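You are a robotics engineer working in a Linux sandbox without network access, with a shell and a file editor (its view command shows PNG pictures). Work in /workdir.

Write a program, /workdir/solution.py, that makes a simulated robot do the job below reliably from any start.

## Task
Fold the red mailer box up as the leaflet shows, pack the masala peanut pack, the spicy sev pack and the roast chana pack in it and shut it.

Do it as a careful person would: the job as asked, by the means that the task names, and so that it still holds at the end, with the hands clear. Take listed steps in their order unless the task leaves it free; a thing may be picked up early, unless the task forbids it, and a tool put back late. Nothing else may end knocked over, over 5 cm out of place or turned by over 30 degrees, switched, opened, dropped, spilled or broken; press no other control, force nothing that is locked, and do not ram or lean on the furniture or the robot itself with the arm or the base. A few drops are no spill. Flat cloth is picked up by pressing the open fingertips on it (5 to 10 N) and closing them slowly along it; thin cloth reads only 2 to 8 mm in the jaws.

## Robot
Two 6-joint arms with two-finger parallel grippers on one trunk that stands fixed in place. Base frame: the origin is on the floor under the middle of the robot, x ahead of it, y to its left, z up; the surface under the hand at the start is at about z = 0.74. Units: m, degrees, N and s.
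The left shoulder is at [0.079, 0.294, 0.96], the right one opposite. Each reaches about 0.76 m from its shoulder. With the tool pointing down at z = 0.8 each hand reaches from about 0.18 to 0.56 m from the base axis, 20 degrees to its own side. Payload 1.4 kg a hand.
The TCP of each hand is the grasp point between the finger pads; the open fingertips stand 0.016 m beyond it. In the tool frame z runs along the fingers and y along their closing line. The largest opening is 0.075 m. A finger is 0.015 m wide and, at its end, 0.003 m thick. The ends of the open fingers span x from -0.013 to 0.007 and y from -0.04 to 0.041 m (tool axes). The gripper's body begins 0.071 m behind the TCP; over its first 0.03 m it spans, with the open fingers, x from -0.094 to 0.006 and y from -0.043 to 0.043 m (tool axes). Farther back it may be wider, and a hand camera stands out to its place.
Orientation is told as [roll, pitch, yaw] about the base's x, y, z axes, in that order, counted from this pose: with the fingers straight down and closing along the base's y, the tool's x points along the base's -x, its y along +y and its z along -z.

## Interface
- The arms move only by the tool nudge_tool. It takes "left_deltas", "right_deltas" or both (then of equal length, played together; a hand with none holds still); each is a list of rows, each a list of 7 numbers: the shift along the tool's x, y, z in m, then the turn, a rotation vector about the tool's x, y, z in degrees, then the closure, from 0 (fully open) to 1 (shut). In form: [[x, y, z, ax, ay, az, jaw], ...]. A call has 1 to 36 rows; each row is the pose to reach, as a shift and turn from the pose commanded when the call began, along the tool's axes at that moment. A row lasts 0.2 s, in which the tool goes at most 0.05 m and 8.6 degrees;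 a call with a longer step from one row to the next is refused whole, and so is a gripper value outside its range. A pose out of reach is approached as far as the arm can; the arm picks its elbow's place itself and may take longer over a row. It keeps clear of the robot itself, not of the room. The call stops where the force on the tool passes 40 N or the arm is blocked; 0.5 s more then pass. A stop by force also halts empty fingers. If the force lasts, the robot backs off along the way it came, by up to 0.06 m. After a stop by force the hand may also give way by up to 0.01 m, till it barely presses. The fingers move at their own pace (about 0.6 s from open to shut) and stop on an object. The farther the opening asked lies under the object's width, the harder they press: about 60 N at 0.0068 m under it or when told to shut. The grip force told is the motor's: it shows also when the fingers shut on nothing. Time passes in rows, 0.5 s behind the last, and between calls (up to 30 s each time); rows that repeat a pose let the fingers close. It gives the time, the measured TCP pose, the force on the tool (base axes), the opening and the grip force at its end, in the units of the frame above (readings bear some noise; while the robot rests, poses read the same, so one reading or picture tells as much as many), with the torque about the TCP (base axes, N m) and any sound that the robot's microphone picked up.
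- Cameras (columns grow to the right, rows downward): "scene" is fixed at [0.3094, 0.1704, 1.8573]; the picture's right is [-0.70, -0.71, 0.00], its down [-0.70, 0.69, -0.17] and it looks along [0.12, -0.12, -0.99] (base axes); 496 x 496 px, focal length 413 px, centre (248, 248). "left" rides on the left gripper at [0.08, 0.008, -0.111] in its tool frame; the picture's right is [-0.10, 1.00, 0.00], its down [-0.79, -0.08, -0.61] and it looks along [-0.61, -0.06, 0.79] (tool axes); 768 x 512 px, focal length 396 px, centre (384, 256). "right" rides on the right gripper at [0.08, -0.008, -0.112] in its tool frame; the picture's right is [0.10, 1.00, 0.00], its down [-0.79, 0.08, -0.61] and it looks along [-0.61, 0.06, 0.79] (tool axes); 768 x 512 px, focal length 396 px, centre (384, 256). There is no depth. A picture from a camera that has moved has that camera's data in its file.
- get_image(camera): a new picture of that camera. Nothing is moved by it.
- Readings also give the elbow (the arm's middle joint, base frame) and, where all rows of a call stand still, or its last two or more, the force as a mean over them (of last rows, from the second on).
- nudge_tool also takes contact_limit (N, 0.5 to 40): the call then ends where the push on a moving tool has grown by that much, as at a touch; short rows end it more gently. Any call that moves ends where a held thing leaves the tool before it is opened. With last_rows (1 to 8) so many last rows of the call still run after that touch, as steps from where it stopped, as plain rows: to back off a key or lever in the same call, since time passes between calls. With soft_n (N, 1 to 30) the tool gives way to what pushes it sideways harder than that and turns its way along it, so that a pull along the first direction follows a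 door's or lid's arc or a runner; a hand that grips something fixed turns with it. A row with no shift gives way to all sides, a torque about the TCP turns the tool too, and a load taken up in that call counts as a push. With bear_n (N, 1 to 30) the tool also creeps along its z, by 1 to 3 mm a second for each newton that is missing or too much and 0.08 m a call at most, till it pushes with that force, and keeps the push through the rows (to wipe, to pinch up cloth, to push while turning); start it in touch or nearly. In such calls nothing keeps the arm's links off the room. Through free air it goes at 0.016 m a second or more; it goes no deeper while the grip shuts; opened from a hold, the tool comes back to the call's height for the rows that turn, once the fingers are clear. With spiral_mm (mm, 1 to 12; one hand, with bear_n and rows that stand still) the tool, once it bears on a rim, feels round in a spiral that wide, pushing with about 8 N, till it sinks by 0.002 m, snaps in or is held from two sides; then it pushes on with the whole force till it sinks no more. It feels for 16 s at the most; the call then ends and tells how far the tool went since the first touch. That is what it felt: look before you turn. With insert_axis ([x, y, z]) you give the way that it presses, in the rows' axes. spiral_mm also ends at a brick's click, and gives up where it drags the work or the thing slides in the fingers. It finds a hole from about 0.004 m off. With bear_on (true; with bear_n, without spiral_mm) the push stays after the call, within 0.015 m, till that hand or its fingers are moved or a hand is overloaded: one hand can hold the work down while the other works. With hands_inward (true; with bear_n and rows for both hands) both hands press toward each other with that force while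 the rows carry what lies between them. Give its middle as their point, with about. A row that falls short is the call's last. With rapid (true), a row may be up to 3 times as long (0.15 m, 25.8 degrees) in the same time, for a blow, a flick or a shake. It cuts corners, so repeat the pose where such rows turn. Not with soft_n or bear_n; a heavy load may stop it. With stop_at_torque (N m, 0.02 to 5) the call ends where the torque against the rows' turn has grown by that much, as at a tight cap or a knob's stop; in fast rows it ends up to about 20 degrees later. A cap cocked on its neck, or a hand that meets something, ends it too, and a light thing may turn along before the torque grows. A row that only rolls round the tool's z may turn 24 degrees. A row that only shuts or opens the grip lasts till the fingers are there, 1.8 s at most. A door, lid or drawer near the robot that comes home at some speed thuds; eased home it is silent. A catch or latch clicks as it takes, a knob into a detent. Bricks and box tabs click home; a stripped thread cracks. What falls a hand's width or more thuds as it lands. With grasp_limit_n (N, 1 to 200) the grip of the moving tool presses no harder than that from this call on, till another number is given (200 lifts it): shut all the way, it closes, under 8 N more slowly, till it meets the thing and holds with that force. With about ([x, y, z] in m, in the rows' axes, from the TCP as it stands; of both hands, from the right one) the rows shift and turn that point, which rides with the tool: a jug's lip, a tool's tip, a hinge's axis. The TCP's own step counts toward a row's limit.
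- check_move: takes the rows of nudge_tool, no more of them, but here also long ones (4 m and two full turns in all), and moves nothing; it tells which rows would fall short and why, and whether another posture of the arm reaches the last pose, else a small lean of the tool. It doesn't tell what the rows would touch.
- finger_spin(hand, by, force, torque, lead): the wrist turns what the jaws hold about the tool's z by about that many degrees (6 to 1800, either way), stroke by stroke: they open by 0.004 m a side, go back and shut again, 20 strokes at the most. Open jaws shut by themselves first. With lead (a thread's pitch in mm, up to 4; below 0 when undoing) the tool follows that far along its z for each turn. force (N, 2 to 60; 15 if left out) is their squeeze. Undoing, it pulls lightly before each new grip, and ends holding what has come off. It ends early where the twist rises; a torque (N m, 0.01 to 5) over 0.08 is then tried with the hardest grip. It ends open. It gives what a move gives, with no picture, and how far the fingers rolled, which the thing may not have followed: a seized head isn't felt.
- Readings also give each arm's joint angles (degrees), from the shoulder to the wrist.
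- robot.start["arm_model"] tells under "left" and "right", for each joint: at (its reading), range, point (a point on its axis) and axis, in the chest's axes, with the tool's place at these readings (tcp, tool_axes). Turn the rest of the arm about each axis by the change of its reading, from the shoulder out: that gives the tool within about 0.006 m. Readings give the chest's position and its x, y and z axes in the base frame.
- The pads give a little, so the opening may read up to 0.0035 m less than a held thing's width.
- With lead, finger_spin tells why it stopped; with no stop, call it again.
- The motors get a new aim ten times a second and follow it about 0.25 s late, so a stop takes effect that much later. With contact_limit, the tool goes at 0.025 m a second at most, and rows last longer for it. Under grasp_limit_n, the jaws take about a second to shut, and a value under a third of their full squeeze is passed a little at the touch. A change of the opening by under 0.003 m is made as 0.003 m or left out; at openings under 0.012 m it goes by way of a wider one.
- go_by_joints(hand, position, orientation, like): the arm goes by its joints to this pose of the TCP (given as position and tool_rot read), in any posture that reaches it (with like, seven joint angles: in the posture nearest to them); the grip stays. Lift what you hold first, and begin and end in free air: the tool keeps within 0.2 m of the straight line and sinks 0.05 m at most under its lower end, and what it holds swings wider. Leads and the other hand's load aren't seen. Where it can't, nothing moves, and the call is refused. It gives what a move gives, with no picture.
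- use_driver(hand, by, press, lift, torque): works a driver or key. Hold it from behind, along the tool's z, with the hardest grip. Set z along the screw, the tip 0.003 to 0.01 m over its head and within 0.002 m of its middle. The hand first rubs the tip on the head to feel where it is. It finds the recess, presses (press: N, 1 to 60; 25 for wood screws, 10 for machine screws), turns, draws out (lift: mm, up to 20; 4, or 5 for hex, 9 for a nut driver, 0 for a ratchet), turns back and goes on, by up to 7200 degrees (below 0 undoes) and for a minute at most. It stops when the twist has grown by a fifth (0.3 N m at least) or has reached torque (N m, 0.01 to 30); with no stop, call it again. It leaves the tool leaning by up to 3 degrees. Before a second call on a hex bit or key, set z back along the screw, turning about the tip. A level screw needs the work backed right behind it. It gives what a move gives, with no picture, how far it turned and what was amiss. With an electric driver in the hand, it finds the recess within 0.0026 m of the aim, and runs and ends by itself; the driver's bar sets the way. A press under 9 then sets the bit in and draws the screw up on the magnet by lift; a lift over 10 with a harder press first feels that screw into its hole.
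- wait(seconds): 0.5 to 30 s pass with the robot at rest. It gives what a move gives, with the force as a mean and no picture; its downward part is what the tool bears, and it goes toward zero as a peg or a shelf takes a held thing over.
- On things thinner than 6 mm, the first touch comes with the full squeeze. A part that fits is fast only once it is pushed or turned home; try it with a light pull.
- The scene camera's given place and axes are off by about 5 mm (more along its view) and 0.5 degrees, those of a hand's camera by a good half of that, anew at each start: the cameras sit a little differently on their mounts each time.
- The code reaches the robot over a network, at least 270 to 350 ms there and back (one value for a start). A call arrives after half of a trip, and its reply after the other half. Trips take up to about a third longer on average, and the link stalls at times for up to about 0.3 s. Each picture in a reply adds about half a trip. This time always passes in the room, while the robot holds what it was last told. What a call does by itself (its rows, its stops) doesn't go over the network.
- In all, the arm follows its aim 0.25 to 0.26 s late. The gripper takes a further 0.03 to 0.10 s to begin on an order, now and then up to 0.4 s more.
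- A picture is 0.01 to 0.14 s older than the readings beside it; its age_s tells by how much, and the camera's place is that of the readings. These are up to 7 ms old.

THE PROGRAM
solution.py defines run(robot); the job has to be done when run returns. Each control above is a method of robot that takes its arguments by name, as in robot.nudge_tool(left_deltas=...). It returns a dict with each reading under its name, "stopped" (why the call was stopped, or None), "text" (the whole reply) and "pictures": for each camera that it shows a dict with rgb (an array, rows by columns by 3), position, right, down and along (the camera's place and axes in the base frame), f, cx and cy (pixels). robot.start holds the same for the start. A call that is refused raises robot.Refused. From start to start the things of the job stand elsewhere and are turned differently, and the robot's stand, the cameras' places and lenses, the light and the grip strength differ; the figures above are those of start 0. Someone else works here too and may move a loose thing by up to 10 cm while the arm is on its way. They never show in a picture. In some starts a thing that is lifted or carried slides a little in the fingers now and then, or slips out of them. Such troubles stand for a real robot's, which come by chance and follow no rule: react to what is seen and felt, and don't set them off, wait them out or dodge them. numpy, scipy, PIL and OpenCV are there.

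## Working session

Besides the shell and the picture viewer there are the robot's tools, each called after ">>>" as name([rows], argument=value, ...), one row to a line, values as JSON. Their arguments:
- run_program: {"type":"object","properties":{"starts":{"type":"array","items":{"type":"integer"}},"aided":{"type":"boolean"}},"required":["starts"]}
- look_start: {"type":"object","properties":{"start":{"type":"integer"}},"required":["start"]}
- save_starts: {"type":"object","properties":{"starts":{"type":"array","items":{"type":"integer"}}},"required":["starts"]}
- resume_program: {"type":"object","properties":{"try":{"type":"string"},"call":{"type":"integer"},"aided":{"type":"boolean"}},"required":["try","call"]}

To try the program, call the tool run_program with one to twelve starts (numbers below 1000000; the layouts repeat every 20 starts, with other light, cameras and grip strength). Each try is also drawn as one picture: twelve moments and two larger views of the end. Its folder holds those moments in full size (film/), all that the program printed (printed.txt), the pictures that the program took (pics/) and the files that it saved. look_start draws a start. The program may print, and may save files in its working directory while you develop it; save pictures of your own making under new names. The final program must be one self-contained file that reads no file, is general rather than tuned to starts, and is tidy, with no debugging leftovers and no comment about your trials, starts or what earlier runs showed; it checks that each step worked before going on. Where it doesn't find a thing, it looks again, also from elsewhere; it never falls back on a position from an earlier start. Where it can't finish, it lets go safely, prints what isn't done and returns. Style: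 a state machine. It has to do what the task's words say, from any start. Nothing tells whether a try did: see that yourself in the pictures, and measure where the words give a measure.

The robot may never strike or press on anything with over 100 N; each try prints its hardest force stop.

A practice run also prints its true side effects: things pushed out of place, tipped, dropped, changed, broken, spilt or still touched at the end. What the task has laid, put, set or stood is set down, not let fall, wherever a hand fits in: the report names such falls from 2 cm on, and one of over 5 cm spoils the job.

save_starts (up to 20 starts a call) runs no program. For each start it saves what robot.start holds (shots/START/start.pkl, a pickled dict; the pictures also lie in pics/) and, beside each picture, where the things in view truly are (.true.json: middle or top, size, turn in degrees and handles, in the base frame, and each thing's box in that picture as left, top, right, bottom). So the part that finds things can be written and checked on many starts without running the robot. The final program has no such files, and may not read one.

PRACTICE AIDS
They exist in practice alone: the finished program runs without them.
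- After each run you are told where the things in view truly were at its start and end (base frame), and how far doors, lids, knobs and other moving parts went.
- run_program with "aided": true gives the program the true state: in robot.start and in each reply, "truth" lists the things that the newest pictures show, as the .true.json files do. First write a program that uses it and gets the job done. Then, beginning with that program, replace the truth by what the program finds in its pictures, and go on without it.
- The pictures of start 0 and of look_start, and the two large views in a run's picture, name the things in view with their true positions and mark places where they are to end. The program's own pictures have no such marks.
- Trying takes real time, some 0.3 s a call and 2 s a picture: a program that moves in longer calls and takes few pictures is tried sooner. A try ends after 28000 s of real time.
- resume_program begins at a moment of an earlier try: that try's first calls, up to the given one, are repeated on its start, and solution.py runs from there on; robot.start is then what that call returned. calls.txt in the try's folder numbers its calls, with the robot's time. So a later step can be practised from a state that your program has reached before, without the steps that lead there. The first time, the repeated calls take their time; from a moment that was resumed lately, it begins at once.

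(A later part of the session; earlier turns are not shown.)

```bash
cd /workdir; cat src/c_see.py
```

```text
# -------------------------------------------------------------------------------------- seeing

def chart_blank():
    """A map of the flat blank's panels, and points all round them: panel, place, way out, cut or not."""
    chart, rows = np.full((600, 600), -1, np.int32), []
    for k, outline in enumerate(OUTLINES):
        cv2.fillPoly(chart, [np.round((outline[:, :2] + 300) * 16).astype(np.int32)], k, shift=4)
    for k, outline in enumerate(OUTLINES):
        ahead = np.roll(outline, -1, 0)
        up = EZ * np.sign(np.cross(outline, ahead).sum(0)[2])
        for a, b in zip(outline, ahead):
            n, out = int(np.linalg.norm(b - a) / 6), np.cross(unit(b - a), up)
            for p in a + np.outer((np.arange(n) + 0.5) / max(n, 1), b - a):
                x, y, _ = np.round(p + 2 * out + 300).astype(int)
                rows.append((k, p, out, chart[y, x] < 0))
    return chart, *map(np.array, zip(*rows))


def carries(name, panel):
    """Whether the panel moves with the crease of that name."""
    return panel is not None and (panel == name or carries(name, PANELS[panel][0]))


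def corners(x, y, z):
    return np.array(np.meshgrid(x, y, z), float).reshape(3, -1).T


OUTLINES = [np.c_[outline, np.zeros(len(outline))] for _, _, outline in PANELS.values()]
CHART, RIM_PANEL, RIM, RIM_OUT, RIM_CUT = chart_blank()
CARRIED = np.array([[carries(name, panel) for name in CREASES] for panel in NAMES])
BALL = np.array([unit(v) for v in corners(*[(-1, 0, 1)] * 3) if v.any()])
FINGER = np.r_[corners((-6, 6), (0, 3), 16), corners(-80, (0, 8), -45), corners(6, (0, 24), -45),
               corners((-95, 6), (0, 24), -58)]
GRIPPER = (corners((-95, 8), (-46, 46), (-60, -88)), corners((-74, -14), (-30, 30), (-85, -195)),
           np.r_[corners((66, 102), (-24, 24), (-133, -100)), corners(-15, (-6, 6), -120)])
FINGER_ENDS = np.array([(5, -39.5, 16), (5, 39.5, 16)])

# What a look estimates, as parts of one vector: each camera's seat on its mount (shift and turn),
# each arm's joint offsets, their play at that moment, the pose of the box and its creases.
MOUNT = {'scene': slice(0, 6), 'left': slice(6, 12), 'right': slice(12, 18)}
OFFSET = {'left': slice(18, 24), 'right': slice(24, 30)}
LASTING = 30
POSE, ANGLES = slice(30, 36), slice(36, 36 + len(CREASES))
PLAY = vec(0.3, 0.25, 0.3, 0.5, 0.5, 0.5)
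DRIFT = np.diag(np.r_[np.zeros(18), PLAY, PLAY] ** 2) / 16


class View:
    """A picture: where its camera is said to be, how red each pixel is, and which the robot hides."""

    def __init__(self, camera, picture, reading):
        self.camera, self.reading = camera, reading
        self.rgb = cv2.GaussianBlur(picture['rgb'].astype(np.float32), (0, 0), 0.8)
        r, g, b = self.rgb.transpose(2, 0, 1)
        self.red = np.clip((r - g - np.abs(g - b)) / (r + 12), 0, 1)
        self.f, self.centre = picture['f'], vec(picture['cx'], picture['cy']) - 0.5
        self.seat = vec(*picture['position']) * 1000, np.c_[picture['right'], picture['down'], picture['along']]
        if camera in HANDS:
            p, R = read_pose(reading, camera)
            self.seat = R.T @ (self.seat[0] - p), R.T @ self.seat[1]
        self.scale = 4 if camera in HANDS else 1

    def mounted(self, state):
        """The camera's place and axes on what carries it."""
        (at, axes), error = self.seat, state[MOUNT[self.camera]]
        return at + axes @ error[:3], axes @ turn(error[3:])

    def eye(self, state, play=0):
        """The camera's place and axes in the room."""
        at, axes = self.mounted(state)
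        if self.camera not in HANDS:
            return at, axes
        p, R = true_pose(self.reading, self.camera, state[OFFSET[self.camera]] + play)
        return p + R @ at, R @ axes

    def pixels(self, points, eye):
        seen = (points - eye[0]) @ eye[1]
        return self.centre + self.f * seen[..., :2] / np.maximum(seen[..., 2:], 5)

    def rays(self, pixels, eye):
        return np.c_[(pixels - self.centre) / self.f, np.ones(len(pixels))] @ eye[1].T

    def on_level(self, pixel, eye, z):
        ray = self.rays([pixel], eye)[0]
        return eye[0] + ray * (z - eye[0][2]) / ray[2]

    def mask_robot(self, state):
        """Mark the pixels that the arms may hide, and weigh the others as card or not card."""
        eye, self.hidden = self.eye(state), np.zeros(self.red.shape, np.uint8)
        for hand in HANDS:
            p, R = true_pose(self.reading, hand, state[OFFSET[hand]])
            finger = FINGER + (0, self.reading[hand + '_grip_width'] * 500, 0)
            parts = [p + part @ R.T for part in (finger, finger * (1, -1, 1), *GRIPPER)]
            joints = forward(hand, read_joints(self.reading, hand))[2]
            parts += [np.r_[a + 45 * BALL, b + 45 * BALL] for a, b in zip(joints[1:4], joints[2:5])]
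            for part in parts[:3] if hand == self.camera else parts:
                part = (part[:, None] + BALL * (2.5 if hand == self.camera else 10)).reshape(-1, 3)
                part = part[(part - eye[0]) @ eye[1][:, 2] > 12]
                if len(part) > 2:
                    cv2.fillConvexPoly(self.hidden, cv2.convexHull(self.pixels(part, eye).astype(np.int32)), 1)
        self.weight = cv2.resize(np.clip((self.red - 0.33) * 8, -1, 1) * (1 - self.hidden), None,
                                 fx=1 / self.scale, fy=1 / self.scale, interpolation=cv2.INTER_AREA)

    def shadow(self, outlines, eye):
        """The small picture's pixels that these flat shapes cover."""
        image = np.zeros(self.weight.shape, np.uint8)
        pixels = ((self.pixels(np.concatenate(outlines), eye) + 0.5) / self.scale - 0.5) * 8
        for polygon in np.split(np.clip(pixels, -3e4, 3e4).astype(np.int32), np.cumsum([*map(len, outlines)])[:-1]):
            cv2.fillPoly(image, [polygon], 1, shift=3)
        return image

    def cover(self, outlines, eye):
        """How well the shapes cover what is red and nothing else."""
        return float(np.vdot(self.shadow(outlines, eye), self.weight))

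    def red_ends(self, pixels, ways, reach):
        """How far out from each pixel the red ends, and whether it does so clearly."""
        steps = np.arange(-reach - 3, reach + 4.0)
        x, y = (pixels[:, None] + steps[:, None] * ways[:, None]).transpose(2, 0, 1)
        red = np.minimum(map_coordinates(self.red, (y, x), order=1, mode='nearest'), 0.55)
        hidden = map_coordinates(self.hidden, (y, x), order=0, cval=1)
        drop = (red[:, :-4] + red[:, 1:-3] - red[:, 3:-1] - red[:, 4:]) / 2
        drop *= (hidden[:, :-4] + hidden[:, 4:] == 0) & (red[:, :-4] > 0.3)
        best = 1 + np.argmax((drop * (1 - 0.4 * (steps[2:-2] / reach) ** 2))[:, 1:-1], 1)
        before, peak, after = (drop[np.arange(len(best)), best + k] for k in (-1, 0, 1))
        fine = np.clip((before - after) / np.minimum(2 * (before - 2 * peak + after), -1e-3), -1, 1)
        return steps[best + 2] + fine, peak > 0.17

    def fingertip(self, near):
        """The pixel at which a dark finger, coming from the picture's lower edge, ends."""
        left, top = near.astype(int) - (30, 28)
        patch = self.rgb[top:top + 80, left:left + 60].max(2)
        dark, bright = np.percentile(patch[65:], 20), np.median(patch[:30])
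        labels = cv2.connectedComponents((patch < (dark + bright) / 2).astype(np.uint8))[1]
        rows, columns = np.nonzero(labels == 1 + np.argmax(np.bincount(labels[65:].ravel(), minlength=2)[1:]))
        if bright < 1.3 * dark or len(rows) < 300 or rows.min() < 2:
            return None
        end = rows < rows.min() + 4
        return (left + columns[end].mean(), top + rows.min()) if 10 < end.sum() < 60 else None


class Shape:
    """The panels of the box in the room, as a state vector has them."""

    def __init__(self, state):
        x, y, yaw, lift, roll, tip = state[POSE]
        frames = fold(dict(zip(CREASES, state[ANGLES]))).values()
        self.origin, self.R = vec(x, y, TABLE + lift), rot(EZ, yaw) @ turn(vec(roll, tip, 0))
        self.heel = self.origin + rot(EZ, yaw) @ EX * HALF_X
        self.turns = self.R @ np.array([R for R, _ in frames])
        self.shifts = self.heel + (np.array([t for _, t in frames]) - EX * HALF_X) @ self.R.T

    def outlines(self):
        return [(flat + EZ * CARD / 2) @ R.T + t for flat, R, t in zip(OUTLINES, self.turns, self.shifts)]

    def faces(self, at):
        """The height, in the flat blank, of the face that each panel turns to this place."""
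        return np.where(np.sum((at - self.shifts) * self.turns[:, :, 2], 1) > CARD / 2, CARD, 0)

    def first_hit(self, at, rays):
        """How far along each ray it first meets the card."""
        start, ways = np.einsum('kj,kji->ki', at - self.shifts, self.turns)[:, None], rays @ self.turns
        far = (self.faces(at)[:, None] - start[..., 2]) / (ways[..., 2] + 1e-9)
        x, y, _ = np.clip(np.round(start + far[..., None] * ways + 300), 0, 599).astype(int).transpose(2, 0, 1)
        return np.where((CHART[y, x] == np.arange(len(NAMES))[:, None]) & (far > 0), far, np.inf).min(0)

    def edges(self, view, eye):
        """The rim points where red should end in this view: panel, place, pixel and way out."""
        def placed(flat):
            return np.einsum('nij,nj->ni', self.turns[RIM_PANEL], flat) + self.shifts[RIM_PANEL]

        face = np.outer(self.faces(eye[0])[RIM_PANEL], EZ)
        points = placed(RIM + face)
        pixels, depth = view.pixels(points, eye), (points - eye[0]) @ eye[1][:, 2]
        along, out, rim = (view.pixels(placed(RIM + to), eye) - pixels
                           for to in (face + np.cross(EZ, RIM_OUT), face + RIM_OUT, CARD * EZ - face))
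        ways = along[:, ::-1] * (1, -1) / (np.linalg.norm(along, axis=1)[:, None] + 1e-9)
        ways *= np.sign(np.sum(out * ways, 1))[:, None]
        k = np.flatnonzero((depth > 30) & np.all((pixels > 4) & (pixels < 2 * view.centre - 4), 1))
        k = k[view.hidden[pixels[k, 1].astype(int), pixels[k, 0].astype(int)] == 0]
        spread = np.sum(out * ways, 1)[k] + 0.02
        by = np.maximum(2.5, 1.6 * spread)
        within, beyond = (self.first_hit(eye[0], view.rays(pixels[k] + s * by[:, None] * ways[k], eye))
                          for s in (-1, 1))
        cut_shows = RIM_CUT[k] & (np.sum(rim * ways, 1)[k] > 2) & (beyond > depth[k])
        k = k[(np.abs(within - depth[k]) < by / spread + 3) & (np.isinf(beyond) | cut_shows)]
        return RIM_PANEL[k], points[k], pixels[k], ways[k]

    def twists(self):
        """How the panels move with each number of the pose and with each crease."""
        turns = [twist(R @ point + t, R @ axis)
                 for (point, axis), R, t in zip(CREASES.values(), self.turns[1:], self.shifts[1:])]
        pose = [slide(EX), slide(EY), twist(self.origin, EZ), slide(EZ),
                twist(self.heel, self.R[:, 0]), twist(self.heel, self.R[:, 1])]
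        return np.array(pose).T, np.array(turns).T


def slide(way):
    return np.r_[way, 0, 0, 0]


def twist(point, axis):
    return np.radians(np.r_[np.cross(point, axis), axis])


def pulls(view, eye, points, ways):
    """How far each point's pixel goes along its way for a unit slide or twist of the point."""
    seen = (points - eye[0]) @ eye[1]
    slope = np.c_[ways, -np.sum(ways * seen[:, :2], 1) / seen[:, 2]] * view.f / seen[:, 2:] @ eye[1].T
    return np.c_[slope, np.cross(points, slope)], view.f / seen[:, 2]


def mount_twists(eye):
    return np.array([slide(axis) for axis in eye[1].T] + [twist(eye[0], axis) for axis in eye[1].T]).T


def climb(score, start, spread, tries, rng):
    """Improve a vector by random steps in one or two of its numbers at a time."""
    best, top = start, score(start)
    free = np.flatnonzero(spread)
    for _ in range(tries):
        trial, k = best.copy(), rng.choice(free, rng.integers(1, 3))
        trial[k] += rng.normal(size=len(k)) * spread[k] * rng.choice((0.15, 0.5, 1.5))
        value = score(trial)
        if value > top:
            best, top = trial, value
    return best


class Eyes:
    """Fits the folded blank to pictures, and learns on the way how cameras and joints are off."""

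    def __init__(self, robot, arms, box):
        self.robot, self.arms, self.box = robot, arms, box
        self.rng = np.random.default_rng(0)
        self.errors = np.zeros(LASTING)
        hand_mount, joints = (3, 3, 5, 0.3, 0.3, 0.3), (1, 1, 1.3, 2.5, 2.5, 2.5)
        self.covariance = np.diag(np.r_[5, 5, 9, 0.5, 0.5, 0.5, hand_mount, hand_mount, joints, joints] ** 2)
        self.doubt, self.views = dict.fromkeys(CREASES, 0.3), []

    def take(self, camera):
        view = View(camera, self.robot.get_image(camera=camera)['pictures'][camera], self.arms.reading)
        view.mask_robot(self.errors)
        return view

    def expect(self, angles, doubt=15):
        """Note where some creases should be after a move, and by how much they may not be."""
        self.box.angles.update(angles)
        self.doubt.update(dict.fromkeys(angles, doubt))

    def state(self):
        return np.r_[self.errors, self.box.pose, 0, 0, 0, [self.box.angles[name] for name in CREASES]]

    def look(self, *cameras, slip=5, tilt=0.2):
        """Bring the box up to date, and return how far it was from where it was taken to be."""
        views, prior = [self.take(camera) for camera in cameras], self.state()
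        spread = np.r_[slip, slip, slip / 2, tilt, tilt, tilt, list(self.doubt.values())]
        if 4 < self.box.angles['back'] < 45:  # the lid's weight may tip the box onto its back wall
            prior[POSE][5], spread[5] = self.box.angles['back'] / 2, self.box.angles['back'] * 0.7
        match, state, covariance = self.fit(views, prior, spread)
        if match < 0.6:
            if 'scene' not in cameras:
                views.append(self.take('scene'))
            spread[:3] = 8, 8, 5
            moved = self.search(next(v for v in views if v.camera == 'scene'), prior, 50, 45)
            match, state, covariance = max((match, state, covariance), self.fit(views, moved, spread),
                                           key=lambda result: result[0])
        if match < 0.4:
            raise Trouble('the box does not look as it should')
        self.accept(views, state, covariance)
        return np.linalg.norm((state[POSE] - prior[POSE])[:3] * (1, 1, 2))

    def find_blank(self):
        """Find the flat blank anywhere on the table."""
        view = self.take('scene')
        prior = self.state()
        prior[POSE][:2] = view.on_level(view.centre, view.eye(prior), TABLE)[:2]
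        spread = np.r_[8, 8, 5, 0.1, 0.1, 0.1, list(self.doubt.values())]
        match, state, covariance = self.fit([view], self.search(view, prior, 200, 180), spread)
        if match < 0.6:
            raise Trouble('the flat box is not to be seen')
        self.accept([view], state, covariance)

    def accept(self, views, state, covariance):
        self.errors, self.covariance = state[:LASTING], covariance[:LASTING, :LASTING] + DRIFT
        self.views = views
        for view, play in zip(views, state[ANGLES.stop:].reshape(-1, 6)):
            if view.camera in HANDS:
                self.arms.offset[view.camera] = state[OFFSET[view.camera]] + play
        self.box.place(*state[POSE][:3])
        for name, angle, doubt in zip(CREASES, state[ANGLES], np.diag(covariance)[ANGLES] ** 0.5):
            self.box.angles[name] = angle
            self.doubt[name] = max(doubt, min(self.doubt[name], 3))

    def search(self, view, state, pixels, degrees):
        """The state with the box shifted and turned to where it covers the red best."""
        eye, weight, found = view.eye(state), np.pad(view.weight, pixels), []
        middle = view.pixels(vec(*state[POSE][:2], TABLE), eye)
        for yaw in np.arange(-degrees, degrees + 1, 5):
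            trial = state.copy()
            trial[POSE][2] += yaw
            shadow = view.shadow(Shape(trial).outlines(), eye).astype(np.float32)
            _, score, _, shift = cv2.minMaxLoc(cv2.matchTemplate(weight, shadow, cv2.TM_CCORR))
            trial[POSE][:2] = view.on_level(middle + shift - pixels, eye, TABLE)[:2]
            found.append((view.cover(Shape(trial).outlines(), eye), trial))
        return max(found, key=lambda result: result[0])[1]

    def guess(self, views, prior, spread):
        """A rough state, from the red areas alone."""
        unsure = np.r_[np.diag(self.covariance) ** 0.5, spread]
        unsure[:OFFSET['left'].start] = 0
        for hand in set(HANDS) - {view.camera for view in views}:
            unsure[OFFSET[hand]] = 0
        unsure[unsure < 1] = 0

        def score(state):
            outlines = Shape(state).outlines()
            strain = np.sum(np.log1p(((state - prior) / np.maximum(unsure, 1)) ** 2 / 2))
            return sum(view.cover(outlines, view.eye(state)) for view in views) - 16 * strain

        state = climb(score, prior, unsure, 400, self.rng)
        for k in ANGLES.start + np.flatnonzero(unsure[ANGLES] > 9):
            nudge = np.eye(len(state))[k]
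            state = max((state + nudge * (prior[k] + by * unsure[k] - state[k]) for by in np.linspace(-4, 2, 31)), key=score)
        return climb(score, state, unsure, 300, self.rng)

    def fit(self, views, prior, spread):
        """Move the model's edges onto those in the pictures: how well they match, state, covariance."""
        size, plays = len(prior), np.zeros(6 * len(views))
        state, prior = np.r_[self.guess(views, prior, spread), plays], np.r_[prior, plays]
        known = np.diag(np.r_[np.ones(LASTING), spread, np.tile(PLAY, len(views))] ** -2.0)
        known[:LASTING, :LASTING] = np.linalg.inv(self.covariance)
        for reach in (20, 14, 10, 7, 5, 4, 4):
            shape = Shape(state)
            found = [self.measure(view, shape, state, slice(size + 6 * k, size + 6 * k + 6), reach)
                     for k, view in enumerate(views)]
            slopes, misses, noise, clear = map(np.concatenate, zip(*found))
            step = np.zeros(len(state))
            for slack in (4, 4, 2, 1, 1, 1):
                left = (misses - slopes @ step) / noise
                weight = clear / (3 * noise * (1 + (left / slack) ** 2)) ** 2
                information = known + slopes.T @ (weight[:, None] * slopes)
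                step = np.linalg.solve(information, slopes.T @ (weight * misses) + known @ (prior - state))
            state = state + step
        match = np.sum(clear & (np.abs(left) < 2)) / max(len(clear), 30)
        return match, state, np.linalg.inv(information)

    def measure(self, view, shape, state, play, reach):
        """For each expected edge in a view: its slopes by the state, miss, noise, and if it is clear."""
        eye = view.eye(state, state[play])
        panel, points, pixels, ways = shape.edges(view, eye)
        pull, zoom = pulls(view, eye, points, ways)
        slopes = np.zeros((len(panel), len(state)))
        of_pose, of_creases = shape.twists()
        slopes[:, POSE], slopes[:, ANGLES] = pull @ of_pose, pull @ of_creases * CARRIED[panel]
        slopes[:, MOUNT[view.camera]] = -pull @ mount_twists(eye)
        if view.camera in HANDS:
            joints = forward(view.camera, read_joints(view.reading, view.camera))[2:]
            slopes[:, play] = slopes[:, OFFSET[view.camera]] = -pull @ np.array([*map(twist, *joints)]).T
        else:
            reach = max(3, reach // 3)
        misses, clear = view.red_ends(pixels, ways, reach)
        return slopes, misses, np.hypot(max(0.6, reach / 5), 0.5 * zoom), clear

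    def find_fingers(self, views):
        """Learn how a hand's camera sits from where the open fingertips are in its pictures."""
        view = views[0]
        for end in FINGER_ENDS:
            seat = view.mounted(self.errors)
            expected = view.pixels(end, seat)
            found = [pixel for pixel in (v.fingertip(expected) for v in views) if pixel is not None]
            if found:
                slopes = np.zeros((2, LASTING))
                pull = pulls(view, seat, np.array([end, end]), np.eye(2))[0]
                slopes[:, MOUNT[view.camera]] = -pull @ mount_twists(seat)
                shared = self.covariance @ slopes.T
                gain = shared @ np.linalg.inv(slopes @ shared + 2 * np.eye(2))
                self.errors = self.errors + gain @ (np.median(found, 0) - expected)
                self.covariance = self.covariance - gain @ shared.T


# The colour of each pack, as a measure that is higher on it than on tray, table, box and the others.
TINTS = {'masala peanut pack': lambda r, g, b: np.minimum(r - g, 1.5 * (g - b)),
         'spicy sev pack': lambda r, g, b: g - b - np.abs(r - g),
         'roast chana pack': lambda r, g, b: g - np.maximum(r, b)}
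PACK = corners((-39, 39), (-21, 21), (0, 18))
PLAN = np.stack(np.meshgrid(np.arange(180, 700.0), np.arange(-520, 480.0), TABLE + 22, indexing='ij'), -1)[:, :, 0]
COMPASS = np.array([(cosd(a), sind(a)) for a in range(0, 360, 10)])


def pack_spot(name, view, eye):
    """The places of the plan that have a pack's colour, and which of them border on the robot."""
    pixels = view.pixels(PLAN, eye).astype(np.float32)
    rgb = cv2.remap(view.rgb, pixels, None, cv2.INTER_LINEAR)
    hidden = cv2.remap(view.hidden, pixels, None, cv2.INTER_NEAREST, borderValue=1)
    tint = np.maximum(TINTS[name](*rgb.transpose(2, 0, 1)) / (rgb.max(2) + 12), 0) * (1 - hidden)
    peak = np.unravel_index(cv2.GaussianBlur(tint, (0, 0), 10).argmax(), tint.shape)
    away = np.linalg.norm(PLAN - PLAN[peak], axis=2)
    inside, around = np.percentile(tint[away < 20], 70), np.percentile(tint[(away > 55) & (away < 70)], 75)
    mask = cv2.morphologyEx((tint > (inside + around) / 2).astype(np.uint8), cv2.MORPH_OPEN, np.ones((3, 3)))
    labels = cv2.connectedComponents(cv2.dilate(mask, np.ones((5, 5))))[1] * mask
    spot = labels == 1 + np.argmax(np.bincount(labels[away < 20], minlength=2)[1:])
    spot &= inside > max(0.22, around + 0.1)
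    return PLAN[spot], cv2.dilate(hidden, np.ones((7, 7)))[spot] > 0


def pack_pose(name, view, eye):
    """The middle of a lying pack's underside and its heading, or None if it is not in plain view."""
    places, bordering = pack_spot(name, view, eye)
    if len(places) < 1500:
        return None
    reaches = places[:, :2] @ COMPASS.T
    free = ~bordering[reaches.argmax(0)]

    def misses(x):
        """By how much the outline is off all round; x ends with the heading and the blur's margin."""
        rays = x[:3] + PACK @ rot(EZ, x[3]).T - eye[0]
        outline = eye[0] + rays * (places[0, 2] - eye[0][2]) / rays[:, 2:]
        return np.r_[((outline[:, :2] @ COMPASS.T).max(0) - x[4] - reaches.max(0)) * free,
                     (x[2] - TABLE - 6) / 1.5, 2 * x[4] - 1]

    best = min((least_squares(misses, np.r_[places.mean(0)[:2], TABLE + 6, yaw, 0.5], loss='soft_l1')
                for yaw in (0, 45, 90, 135)), key=lambda result: result.cost)
    if free.sum() < 28 or np.percentile(np.abs(best.fun[:-2]), 80) > 2.5:
        return None
    return best.x[:3], best.x[3]
```

```bash
cd /workdir; sed -n 1,370p src/d_job.py
```

```text
# ------------------------------------------------------------------------------- ways to stand

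OTHER = {'left': 'right', 'right': 'left'}
HOME = {'left': Aim((390, 440, 945), tool(-62, 62), gap=OPEN), 'right': Aim((330, -215, 945), tool(62, 60), gap=OPEN)}

# Where the box is put so that the arms reach what they fold: x, y and yaw.
TURNING_PLACE = vec(390, 190)
WALL_POSE = vec(410, 114, 93)
SIDE_POSE = {'left': vec(400, 190, 12), 'right': vec(375, 190, -3)}
FLAP_POSE = {'left': vec(412, 70, 28), 'right': vec(415, 140, -20)}

# Views of the flat blank from which an arm's errors show best: azimuth, slope, roll and distance.
SURVEY = {'left': ((-80, 55, -20, 370), (-100, 95, 20, 310), (-10, 90, 0, 310), (100, 110, 10, 320)),
          'right': ((90, 55, 0, 390), (60, 50, -90, 340), (50, 70, -20, 320), (110, 35, 90, 370))}
WALL = {'left': 'back', 'right': 'front'}
PLACES_IN_BOX = dict(zip(TINTS, (33, -33, 0)))


def gaze(point, azimuth, slope, roll, distance):
    """The aim at which a hand's camera has the point in view, clear of the fingers."""
    return Aim(point, tool(azimuth, slope, roll), vec(80, 0, -111) + distance * vec(-sind(26), 0, cosd(26)), gap=OPEN)


def steep(hand, points):
    """The steepest way in which the hand easily points at all these places."""
    azimuth = heading(np.mean(points, 0) - foot(hand))
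    for slope in range(85, 34, -5):
        if all(leeway(hand, Aim(p + z * EZ, tool(azimuth, slope))) > 14 for p in points for z in (0, 40)):
            return tool(azimuth, slope)
    raise Trouble(f'the box is beyond the reach of the {hand} hand')


def scoop(hand, lean, tilt=24, yaw=0):
    """The tool as it comes at the hand's wall from outside, leaning back to get under it."""
    return rot(EZ, SIDE[hand] * yaw) @ rot(EY, SIDE[hand] * lean) @ tool(-90, 90 - tilt)


def lower_pad(hand):
    return vec(5, SIDE[hand] * OPEN / 2, 16)


def pack_grip(place, yaw):
    """The turn with the least sideways lean in which the right hand reaches a lying pack."""
    choices = []
    for azimuth, cost in ((yaw % 180, 0), (yaw % 180 - 180, 12)):
        along = vec(cosd(azimuth), sind(azimuth), 0)
        outward = np.sign(np.cross(along, EZ) @ (place - foot('right')))
        for lean in range(0, 50, 3):
            R = rot(along, -outward * lean) @ tool(azimuth, 65)
            if all(leeway('right', Aim(place + z * EZ, R)) > 8 for z in (0, 80)):
                choices.append((lean + cost, R))
    if not choices:
        raise Trouble('a pack lies out of reach')
    return min(choices, key=lambda choice: choice[0])[1]


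def require(condition, complaint):
    if not condition:
        raise Trouble(complaint)


class Job:
    """The moves that fold and pack the box; each step begins and ends with both hands free."""

    def __init__(self, robot):
        self.arms, self.box = Arms(robot), Box(0, 0, 0)
        self.eyes = Eyes(robot, self.arms, self.box)
        self.failures = 0

    # ---- small moves

    def park(self, *hands):
        self.arms.swing(**{hand: [HOME[hand]] for hand in hands or HANDS})

    def inspect(self, slip=5):
        self.park()
        self.eyes.look('scene', *HANDS, slip=slip)

    def is_at(self, pose, within=14):
        return np.linalg.norm((self.box.pose - pose) * (1, 1, 1.5)) < within

    def hover(self, hand, *aims):
        """Go to a place above the box and make sure that the box is still where it was."""
        self.arms.swing(**{hand: aims})
        require(self.eyes.look('scene', hand) < 15, 'the box has been moved')

    def press(self, force, **spots):
        """Set the shut fingertips down and lean on them."""
        arms = self.arms
        arms.swing(**{hand: [aim.shifted(45 * EZ, gap=0)] for hand, aim in spots.items()})
        arms.play({hand: [aim.shifted(12 * EZ), aim.shifted(-4 * EZ, push=-EZ, pace=4)]
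                   for hand, aim in spots.items()}, pace=15)
        for share in (0.5, 1):
            arms.play({hand: [arms.here(hand, push=-share * force * EZ)] for hand in spots}, pace=12)

    def lift(self, *hands, by=45):
        """Take the weight off the fingertips and raise them."""
        self.arms.play({hand: [self.arms.here(hand).shifted(z * EZ) for z in (0, 12, by)] for hand in hands}, pace=20)

    def lean(self, hand, force):
        self.arms.move(hand, self.arms.here(hand, push=-force * EZ), pace=12)

    def let_go(self, hand):
        self.arms.move(hand, self.arms.here(hand), pace=15)
        self.arms.jaws(hand, 30)
        clear = self.arms.aim[hand].shifted(70 * EZ)
        self.arms.move(hand, clear, clear.shifted(self.box.R @ vec(-20, SIDE[hand] * 45, 35)))

    def carry(self, hand, goal):
        """Slide the box to a pose by the wall that the hand pinches."""
        box, held = self.box, self.arms.aim[hand]
        grip, R = box.local(held.point), box.R.T @ held.R
        self.arms.move(hand, *[Box(*pose).aim(grip, R) for pose in np.linspace(box.pose, goal, 7)[1:]], pace=25, bend=6)
        box.place(*goal)
        self.eyes.look('scene', OTHER[hand], slip=10, tilt=1)

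    # ---- finding the blank and laying it ready

    def survey(self):
        self.park()
        self.eyes.find_blank()
        for hand in HANDS:
            views = []
            for view in SURVEY[hand]:
                aim = gaze(self.box.origin, *view)
                if leeway(hand, aim) > 2:
                    self.arms.swing(**{hand: [aim]})
                    self.eyes.look(hand, slip=8)
                    views += self.eyes.views[:1]
            require(views, f'the box is beyond the reach of the {hand} hand')
            self.eyes.find_fingers(views)
            self.park(hand)
        self.eyes.look('scene', *HANDS)

    def shove(self, poses):
        """Slide and turn the flat blank through these poses under two pressing fingertips."""
        box = self.box
        poses = np.vstack([np.linspace(a, b, 2 + int(np.linalg.norm((b - a) * (1, 1, 2)) / 20))[1:]
                           for a, b in zip([box.pose] + poses, poses)])
        poses, grip = np.vstack([box.pose, poses]), rot(EZ, -(box.pose[2] + poses[-1, 2]) / 2) @ vec(0, 105, 0)
        tracks = {hand: np.array([Box(*pose).world(SIDE[hand] * grip + CARD * EZ) for pose in poses]) for hand in HANDS}
        self.press(12, **{hand: Aim(track[0], steep(hand, track)) for hand, track in tracks.items()})
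        self.arms.play({hand: [self.arms.aim[hand].shifted((p - track[0]), push=12 * (0.5 * unit(way) - EZ))
                               for p, way in zip(track, np.gradient(track, axis=0))]
                        for hand, track in tracks.items()}, pace=60)
        self.lift(*HANDS)
        box.place(*poses[-1])
        self.eyes.look('scene', 'left', slip=20)

    def place_blank(self):
        """Turn the blank in strokes, clear of the tray, till its lid points to the left."""
        for _ in range(6):
            if self.is_at(WALL_POSE):
                return
            now, left = self.box.pose[2], WALL_POSE[2] - self.box.pose[2]
            then = now + np.clip(left + np.clip(left, -5, 5), -55, 55)
            poses = [vec(*TURNING_PLACE, now + 1), vec(*TURNING_PLACE, min(then, 80))] if now < 70 else []
            self.shove(poses + [vec(*WALL_POSE[:2], then)] * int(then > 80))
        require(self.is_at(WALL_POSE, 25), 'the blank does not slide into place')

    # ---- front and back wall

    def round_wall(self, hand, angle, radius, push=0, lean=52, gap=0):
        """The aim that has the fingertip behind the hand's wall when that stands at an angle."""
        out = SIDE[hand] * EX
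        along, normal = out * cosd(angle) + EZ * sind(angle), EZ * cosd(angle) - out * sind(angle)
        return self.box.aim(HALF_X * out + (0, 20, CARD / 2) + radius * along - 4 * normal, scoop(hand, lean),
                            push * normal, at=lower_pad(hand) if gap else TIP, gap=gap)

    def wall_angle(self, hand):
        """The angle of the hand's wall, from where the fingertip behind it is."""
        x, _, z = self.box.local(self.arms.where(hand)) * (SIDE[hand], 1, 1) - (HALF_X, 0, CARD / 2)
        return (heading((x, z)) + np.degrees(4 / max(np.hypot(x, z), 10))) % 360

    def drive(self, hand, first, last, aim, push):
        """Sweep a wall up to an angle, pushing harder for as long as the finger lags; return the push."""
        for _ in range(4):
            angles = np.linspace(first, last, int(abs(last - first) / 12) + 2)[1:]
            self.arms.move(hand, *[aim(angle, push) for angle in angles], pace=18)
            first = self.wall_angle(hand)
            if last - first < 5 or push >= 12:
                break
            push = min(12, push + 0.16 * (last - first))
        return push

    def overfold(self, hand, first, push, forces, goal, radius):
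        """Fold a wall so far over the base that it springs back to upright."""
        def aim(angle, push, radius=52):
            return self.round_wall(hand, angle, radius, push, np.interp(angle, (90, 150), (52, 30)))

        self.drive(hand, first, 126, aim, push)
        for force in forces:
            self.arms.move(hand, aim(min(self.wall_angle(hand) + 5, 160), force, radius), pace=10)
            if self.wall_angle(hand) > goal + 5 * self.failures:
                break
        self.arms.move(hand, aim(140, 0), aim(115, 0), self.round_wall(hand, 80, 60),
                       self.round_wall(hand, 50, 110), pace=20)

    def feel_table(self, point, R):
        """Touch the table with the left hand's lower pad, and return the height that it reads there."""
        def aim(z, **more):
            return self.box.aim(point + z * EZ, R, at=lower_pad('left'), **more)

        self.arms.swing(left=[aim(45, gap=OPEN)])
        self.arms.move('left', aim(12), aim(-4, push=-EZ, pace=4), pace=15, rest=1)
        return self.box.local(self.arms.where('left'))[2] * EZ

    def tuck_edge(self, angles=()):
        R, t = self.box.panel('tuck', angles)
        return R @ vec(289, 20, 0) + t

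    def flick(self):
        """Lift the tuck flap's edge by friction on one corner of a pad, so far that it stays up a little."""
        arms, box, pad, edge = self.arms, self.box, lower_pad('left'), self.tuck_edge()
        level = self.feel_table(edge * (1, 1, 0) + 14 * EX, scoop('left', 10, 24, 13))
        arms.move('left', box.aim(edge * (1, 1, 0) + level, scoop('left', 10, 24, 13), (-8, 0, -1.5), at=pad), pace=7)
        beside, aims = box.local(arms.where('left')) - edge, []
        for back, lid, tuck, lift in ((3, 5, 3, 1), (5, 11, 6, 1.6), (6, 19, 8, 2.2), (6, 27, 8, 2.5)):
            angles = {'back': back, 'lid': lid, 'tuck': tuck}
            aims.append(box.aim(self.tuck_edge(angles) + beside, scoop('left', 10 + 0.3 * (back + lid + tuck), 24, 13),
                                box.panel('tuck', angles)[0] @ vec(-8, 0, lift), at=pad))
        if beside[0] > -14:
            arms.move('left', *aims)
        here = box.local(arms.where('left'))
        arms.move('left', box.aim(here, scoop('left', 25), at=pad),
                  box.aim((330, 20, max(0.7 * here[2], 30)), scoop('left', 35), at=pad))

    def raise_lid(self, first, last, radius):
        """With the lower finger under the tuck flap, swing the lid and the back wall up."""
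        self.arms.move('left', *[self.round_wall('left', angle, np.interp(angle, (15, 50), radius), 1.2, 55, OPEN)
                                 for angle in np.linspace(first, last, int((last - first) / 12) + 1)], pace=25)

    def prop_lid(self):
        """Bend the back crease so that the lid stands off the table."""
        arms, box = self.arms, self.box
        if not self.is_at(WALL_POSE, 30):
            self.place_blank()
        self.press(24, right=box.aim((-30, 20, CARD), scoop('right', 30, 15)))
        for _ in range(4):
            if self.tuck_edge()[2] < 6:
                self.flick()
                self.eyes.expect({'back': 0}, 1)
                self.eyes.expect({'lid': 5, 'tuck': 0}, 5)
                self.eyes.look('left', 'scene')
        require(self.tuck_edge()[2] > 4, 'the tuck flap does not come off the table')
        level = self.feel_table(vec(309, 20, 0), scoop('left', 55))
        arms.move('left', box.aim(vec(260, 20, 0) + level, scoop('left', 55), (-1.5, 0, -0.5), at=lower_pad('left')), pace=10)
        self.raise_lid(8, 58, (200, 200))
        arms.move('left', *[self.round_wall('left', angle, radius, gap=OPEN)
                            for angle, radius in ((35, 205), (20, 220), (20, 255), (35, 275))])
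        self.lift('right')
        self.eyes.expect({'back': 14, 'lid': 9}, 7)
        self.inspect()
        require(box.angles['back'] > 9, 'the lid does not stay off the table')

    def scoop_front(self):
        """Tip the blank over its propped back wall, get under the front wall and raise it."""
        arms, box = self.arms, self.box

        def aim(angle, radius, push=0):
            return self.round_wall('right', angle, radius, push, gap=OPEN)

        spot, R = box.panel('back')[0] @ vec(45, 20, 0) + HALF_X * EX, scoop('left', 5, 15)
        self.hover('left', box.aim(spot + 90 * EZ, R, gap=0))
        arms.move('left', box.aim(spot + 12 * EZ, R), box.aim((*spot[:2], 4), R, -5 * EZ, pace=6))
        arms.swing(right=[aim(25, 130)])
        arms.move('right', aim(11, 82), aim(16, 45), pace=20)
        self.lift('left', by=60)
        self.press(24, left=box.aim((20, 10, CARD), scoop('left', 36, 15)))
        push = self.drive('right', 16, 72, lambda angle, push: aim(angle, 48, push * min(1, angle / 30)), 6)
        arms.move('right', aim(45, 50), aim(24, 70), aim(24, 95))
        return push

    def fold_front(self):
        arms, box = self.arms, self.box
        if box.angles['front'] < 25:
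            push = self.scoop_front() - 1
        else:
            push = 5.5
            self.hover('left', box.aim((20, 10, 120), scoop('left', 36, 15), gap=0))
            self.press(24, left=box.aim((20, 10, CARD), scoop('left', 36, 15)))
            arms.swing(right=[self.round_wall('right', 25, 130)])
        arms.move('right', self.round_wall('right', 24, 95, lean=48), self.round_wall('right', 22, 58, lean=50))
        self.overfold('right', 25, push, (10, 13, 16, 19, 22, 25), 154, 52)
        self.lift('left', by=90)
        self.eyes.expect({'front': 86, 'left front ear': -30, 'right front ear': -30})
        self.inspect()
        require(box.angles['front'] > 79, 'the front wall does not stay up')

    def fold_back(self):
        arms, box, angle = self.arms, self.box, self.box.angles['back']
        arms.swing(left=[self.round_wall('left', min(angle, 40), 275, gap=OPEN)])
        self.hover('right', box.aim((-100, 20, 150), scoop('right', 20, 15), gap=0), box.aim((-18, 0, 95), scoop('right', 4, 15)))
        self.press(24, right=box.aim((-18, 0, CARD), scoop('right', 0, 15)))
        upright = arms.aim['right']
        arms.move('right', upright.but(R=box.R @ scoop('right', 32, 15)))
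        self.eyes.expect({'front': 65, 'left front ear': -15, 'right front ear': -15}, 10)
        self.eyes.look('scene', 'left')
        if angle < 50:
            arms.move('left', *[self.round_wall('left', angle - 8, radius, 0, 55, OPEN) for radius in (245, 172)])
            self.raise_lid(angle, 110, (172, 184))
            arms.move('left', *[self.round_wall('left', *place, gap=OPEN) for place in ((85, 190), (55, 200), (42, 245))])
        arms.move('left', *[self.round_wall('left', *place, lean=57) for place in ((38, 245), (30, 130), (42, 58))])
        self.overfold('left', 50, 6.5, (14, 19, 23, 26, 29, 32, 34), 163, 59)
        self.eyes.expect({'back': 85, 'lid': -35, 'left back ear': -38, 'right back ear': -38})
        self.eyes.expect({'front': 70, 'left front ear': -18, 'right front ear': -18}, 10)
        arms.move('right', upright.but(R=box.R @ scoop('right', 41, 15)), rest=2)
        arms.move('right', upright, bend=5)
        self.lift('right', by=100)
        arms.swing(left=[box.aim((260, 20, 130), scoop('left', 45))])
        self.inspect()
        require(box.angles['back'] > 82, 'the back wall does not stay up')

    # ---- ears and side walls

    def turn_box(self):
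        """Take the box by its front wall and turn it, lid away from the robot."""
        arms, box, R, grip = self.arms, self.box, rot(EY, -11) @ tool(-90, 84), vec(-64, 25, 38)
        over = [box.aim((130, 0, 270), tool(-90, 60))] * int(box.pose[2] > 45)
        self.hover('left', *over, box.aim(grip + (10, 0, 190), tool(-90, 66)), box.aim(grip + (-8, 0, 120), R, gap=60))
        arms.move('left', box.aim(grip + (-8, 0, 45), R), box.aim(grip, R), pace=20)
        arms.jaws('left', 0, 25)
        self.carry('left', SIDE_POSE['left'])
        arms.jaws('left', 38)
        arms.move('left', box.aim(grip + (-15, 0, 90), R), box.aim(grip + (-10, 60, 170), R))
        self.eyes.expect({'front': 78}, 6)
        self.inspect()
        require(self.is_at(SIDE_POSE['left'], 30), 'the box has not turned')

    def hold_front(self, angle=82):
        """Pinch the front wall with the right hand, set it to an angle and lean on it."""
        def aim(height, **more):
            wall = rot(EY, angle - 90)
            return self.box.aim(vec(-HALF_X, -55, CARD / 2) + wall @ (height * EZ), wall @ tool(90, 56), **more)

        self.hover('right', aim(120, gap=52))
        self.arms.move('right', aim(80), aim(32), pace=20)
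        self.arms.jaws('right', 0, 30)
        self.lean('right', 15)
        self.eyes.expect({'front': angle}, 4)

    def at_side(self, hand, z, push=0, **more):
        """The aim that has a finger on either side of the hand's side wall."""
        return self.box.aim((8, SIDE[hand] * 89.7, z), tool(0, 65), -push * EZ, **more)

    def hold_side(self, pose, force):
        """Pinch the finished left side, bring the box to a pose by it and lean on it."""
        self.hover('left', self.at_side('left', 170, gap=38).shifted(self.box.R @ vec(-30, 20, 0)), self.at_side('left', 95))
        self.arms.move('left', self.at_side('left', 60), self.at_side('left', 25), pace=20)
        self.arms.jaws('left', 0, 40)
        self.carry('left', pose)
        self.lean('left', force)

    def fold_ear(self, hand, wall):
        """Fold an ear so far in that it springs back to lie along the side."""
        s, end, name = SIDE[hand], 1 if wall == 'back' else -1, f'{hand} {wall} ear'

        def aim(angle, push=0, radius=40, up=0):
            along, normal = vec(-end * sind(angle), s * cosd(angle), 0), vec(-end * cosd(angle), -s * sind(angle), 0)
            if wall == 'back':
                R = tool(-s * np.interp(angle, (-45, 20, 155), (82, 80, 72)), np.interp(angle, (20, 155), (34, 44)),
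                         s * np.interp(angle, (10, 120), (-75, 0)))
            else:
                R = tool(-s * np.interp(angle, (-45, 60, 155), (74, 92, 105)), 42)
            return self.box.aim(vec(end * HALF_X, s * 89.8, 22 + up) + radius * along - 4 * normal, R, push * normal, gap=0)

        for _ in range(3):
            if self.box.angles[name] > 70:
```

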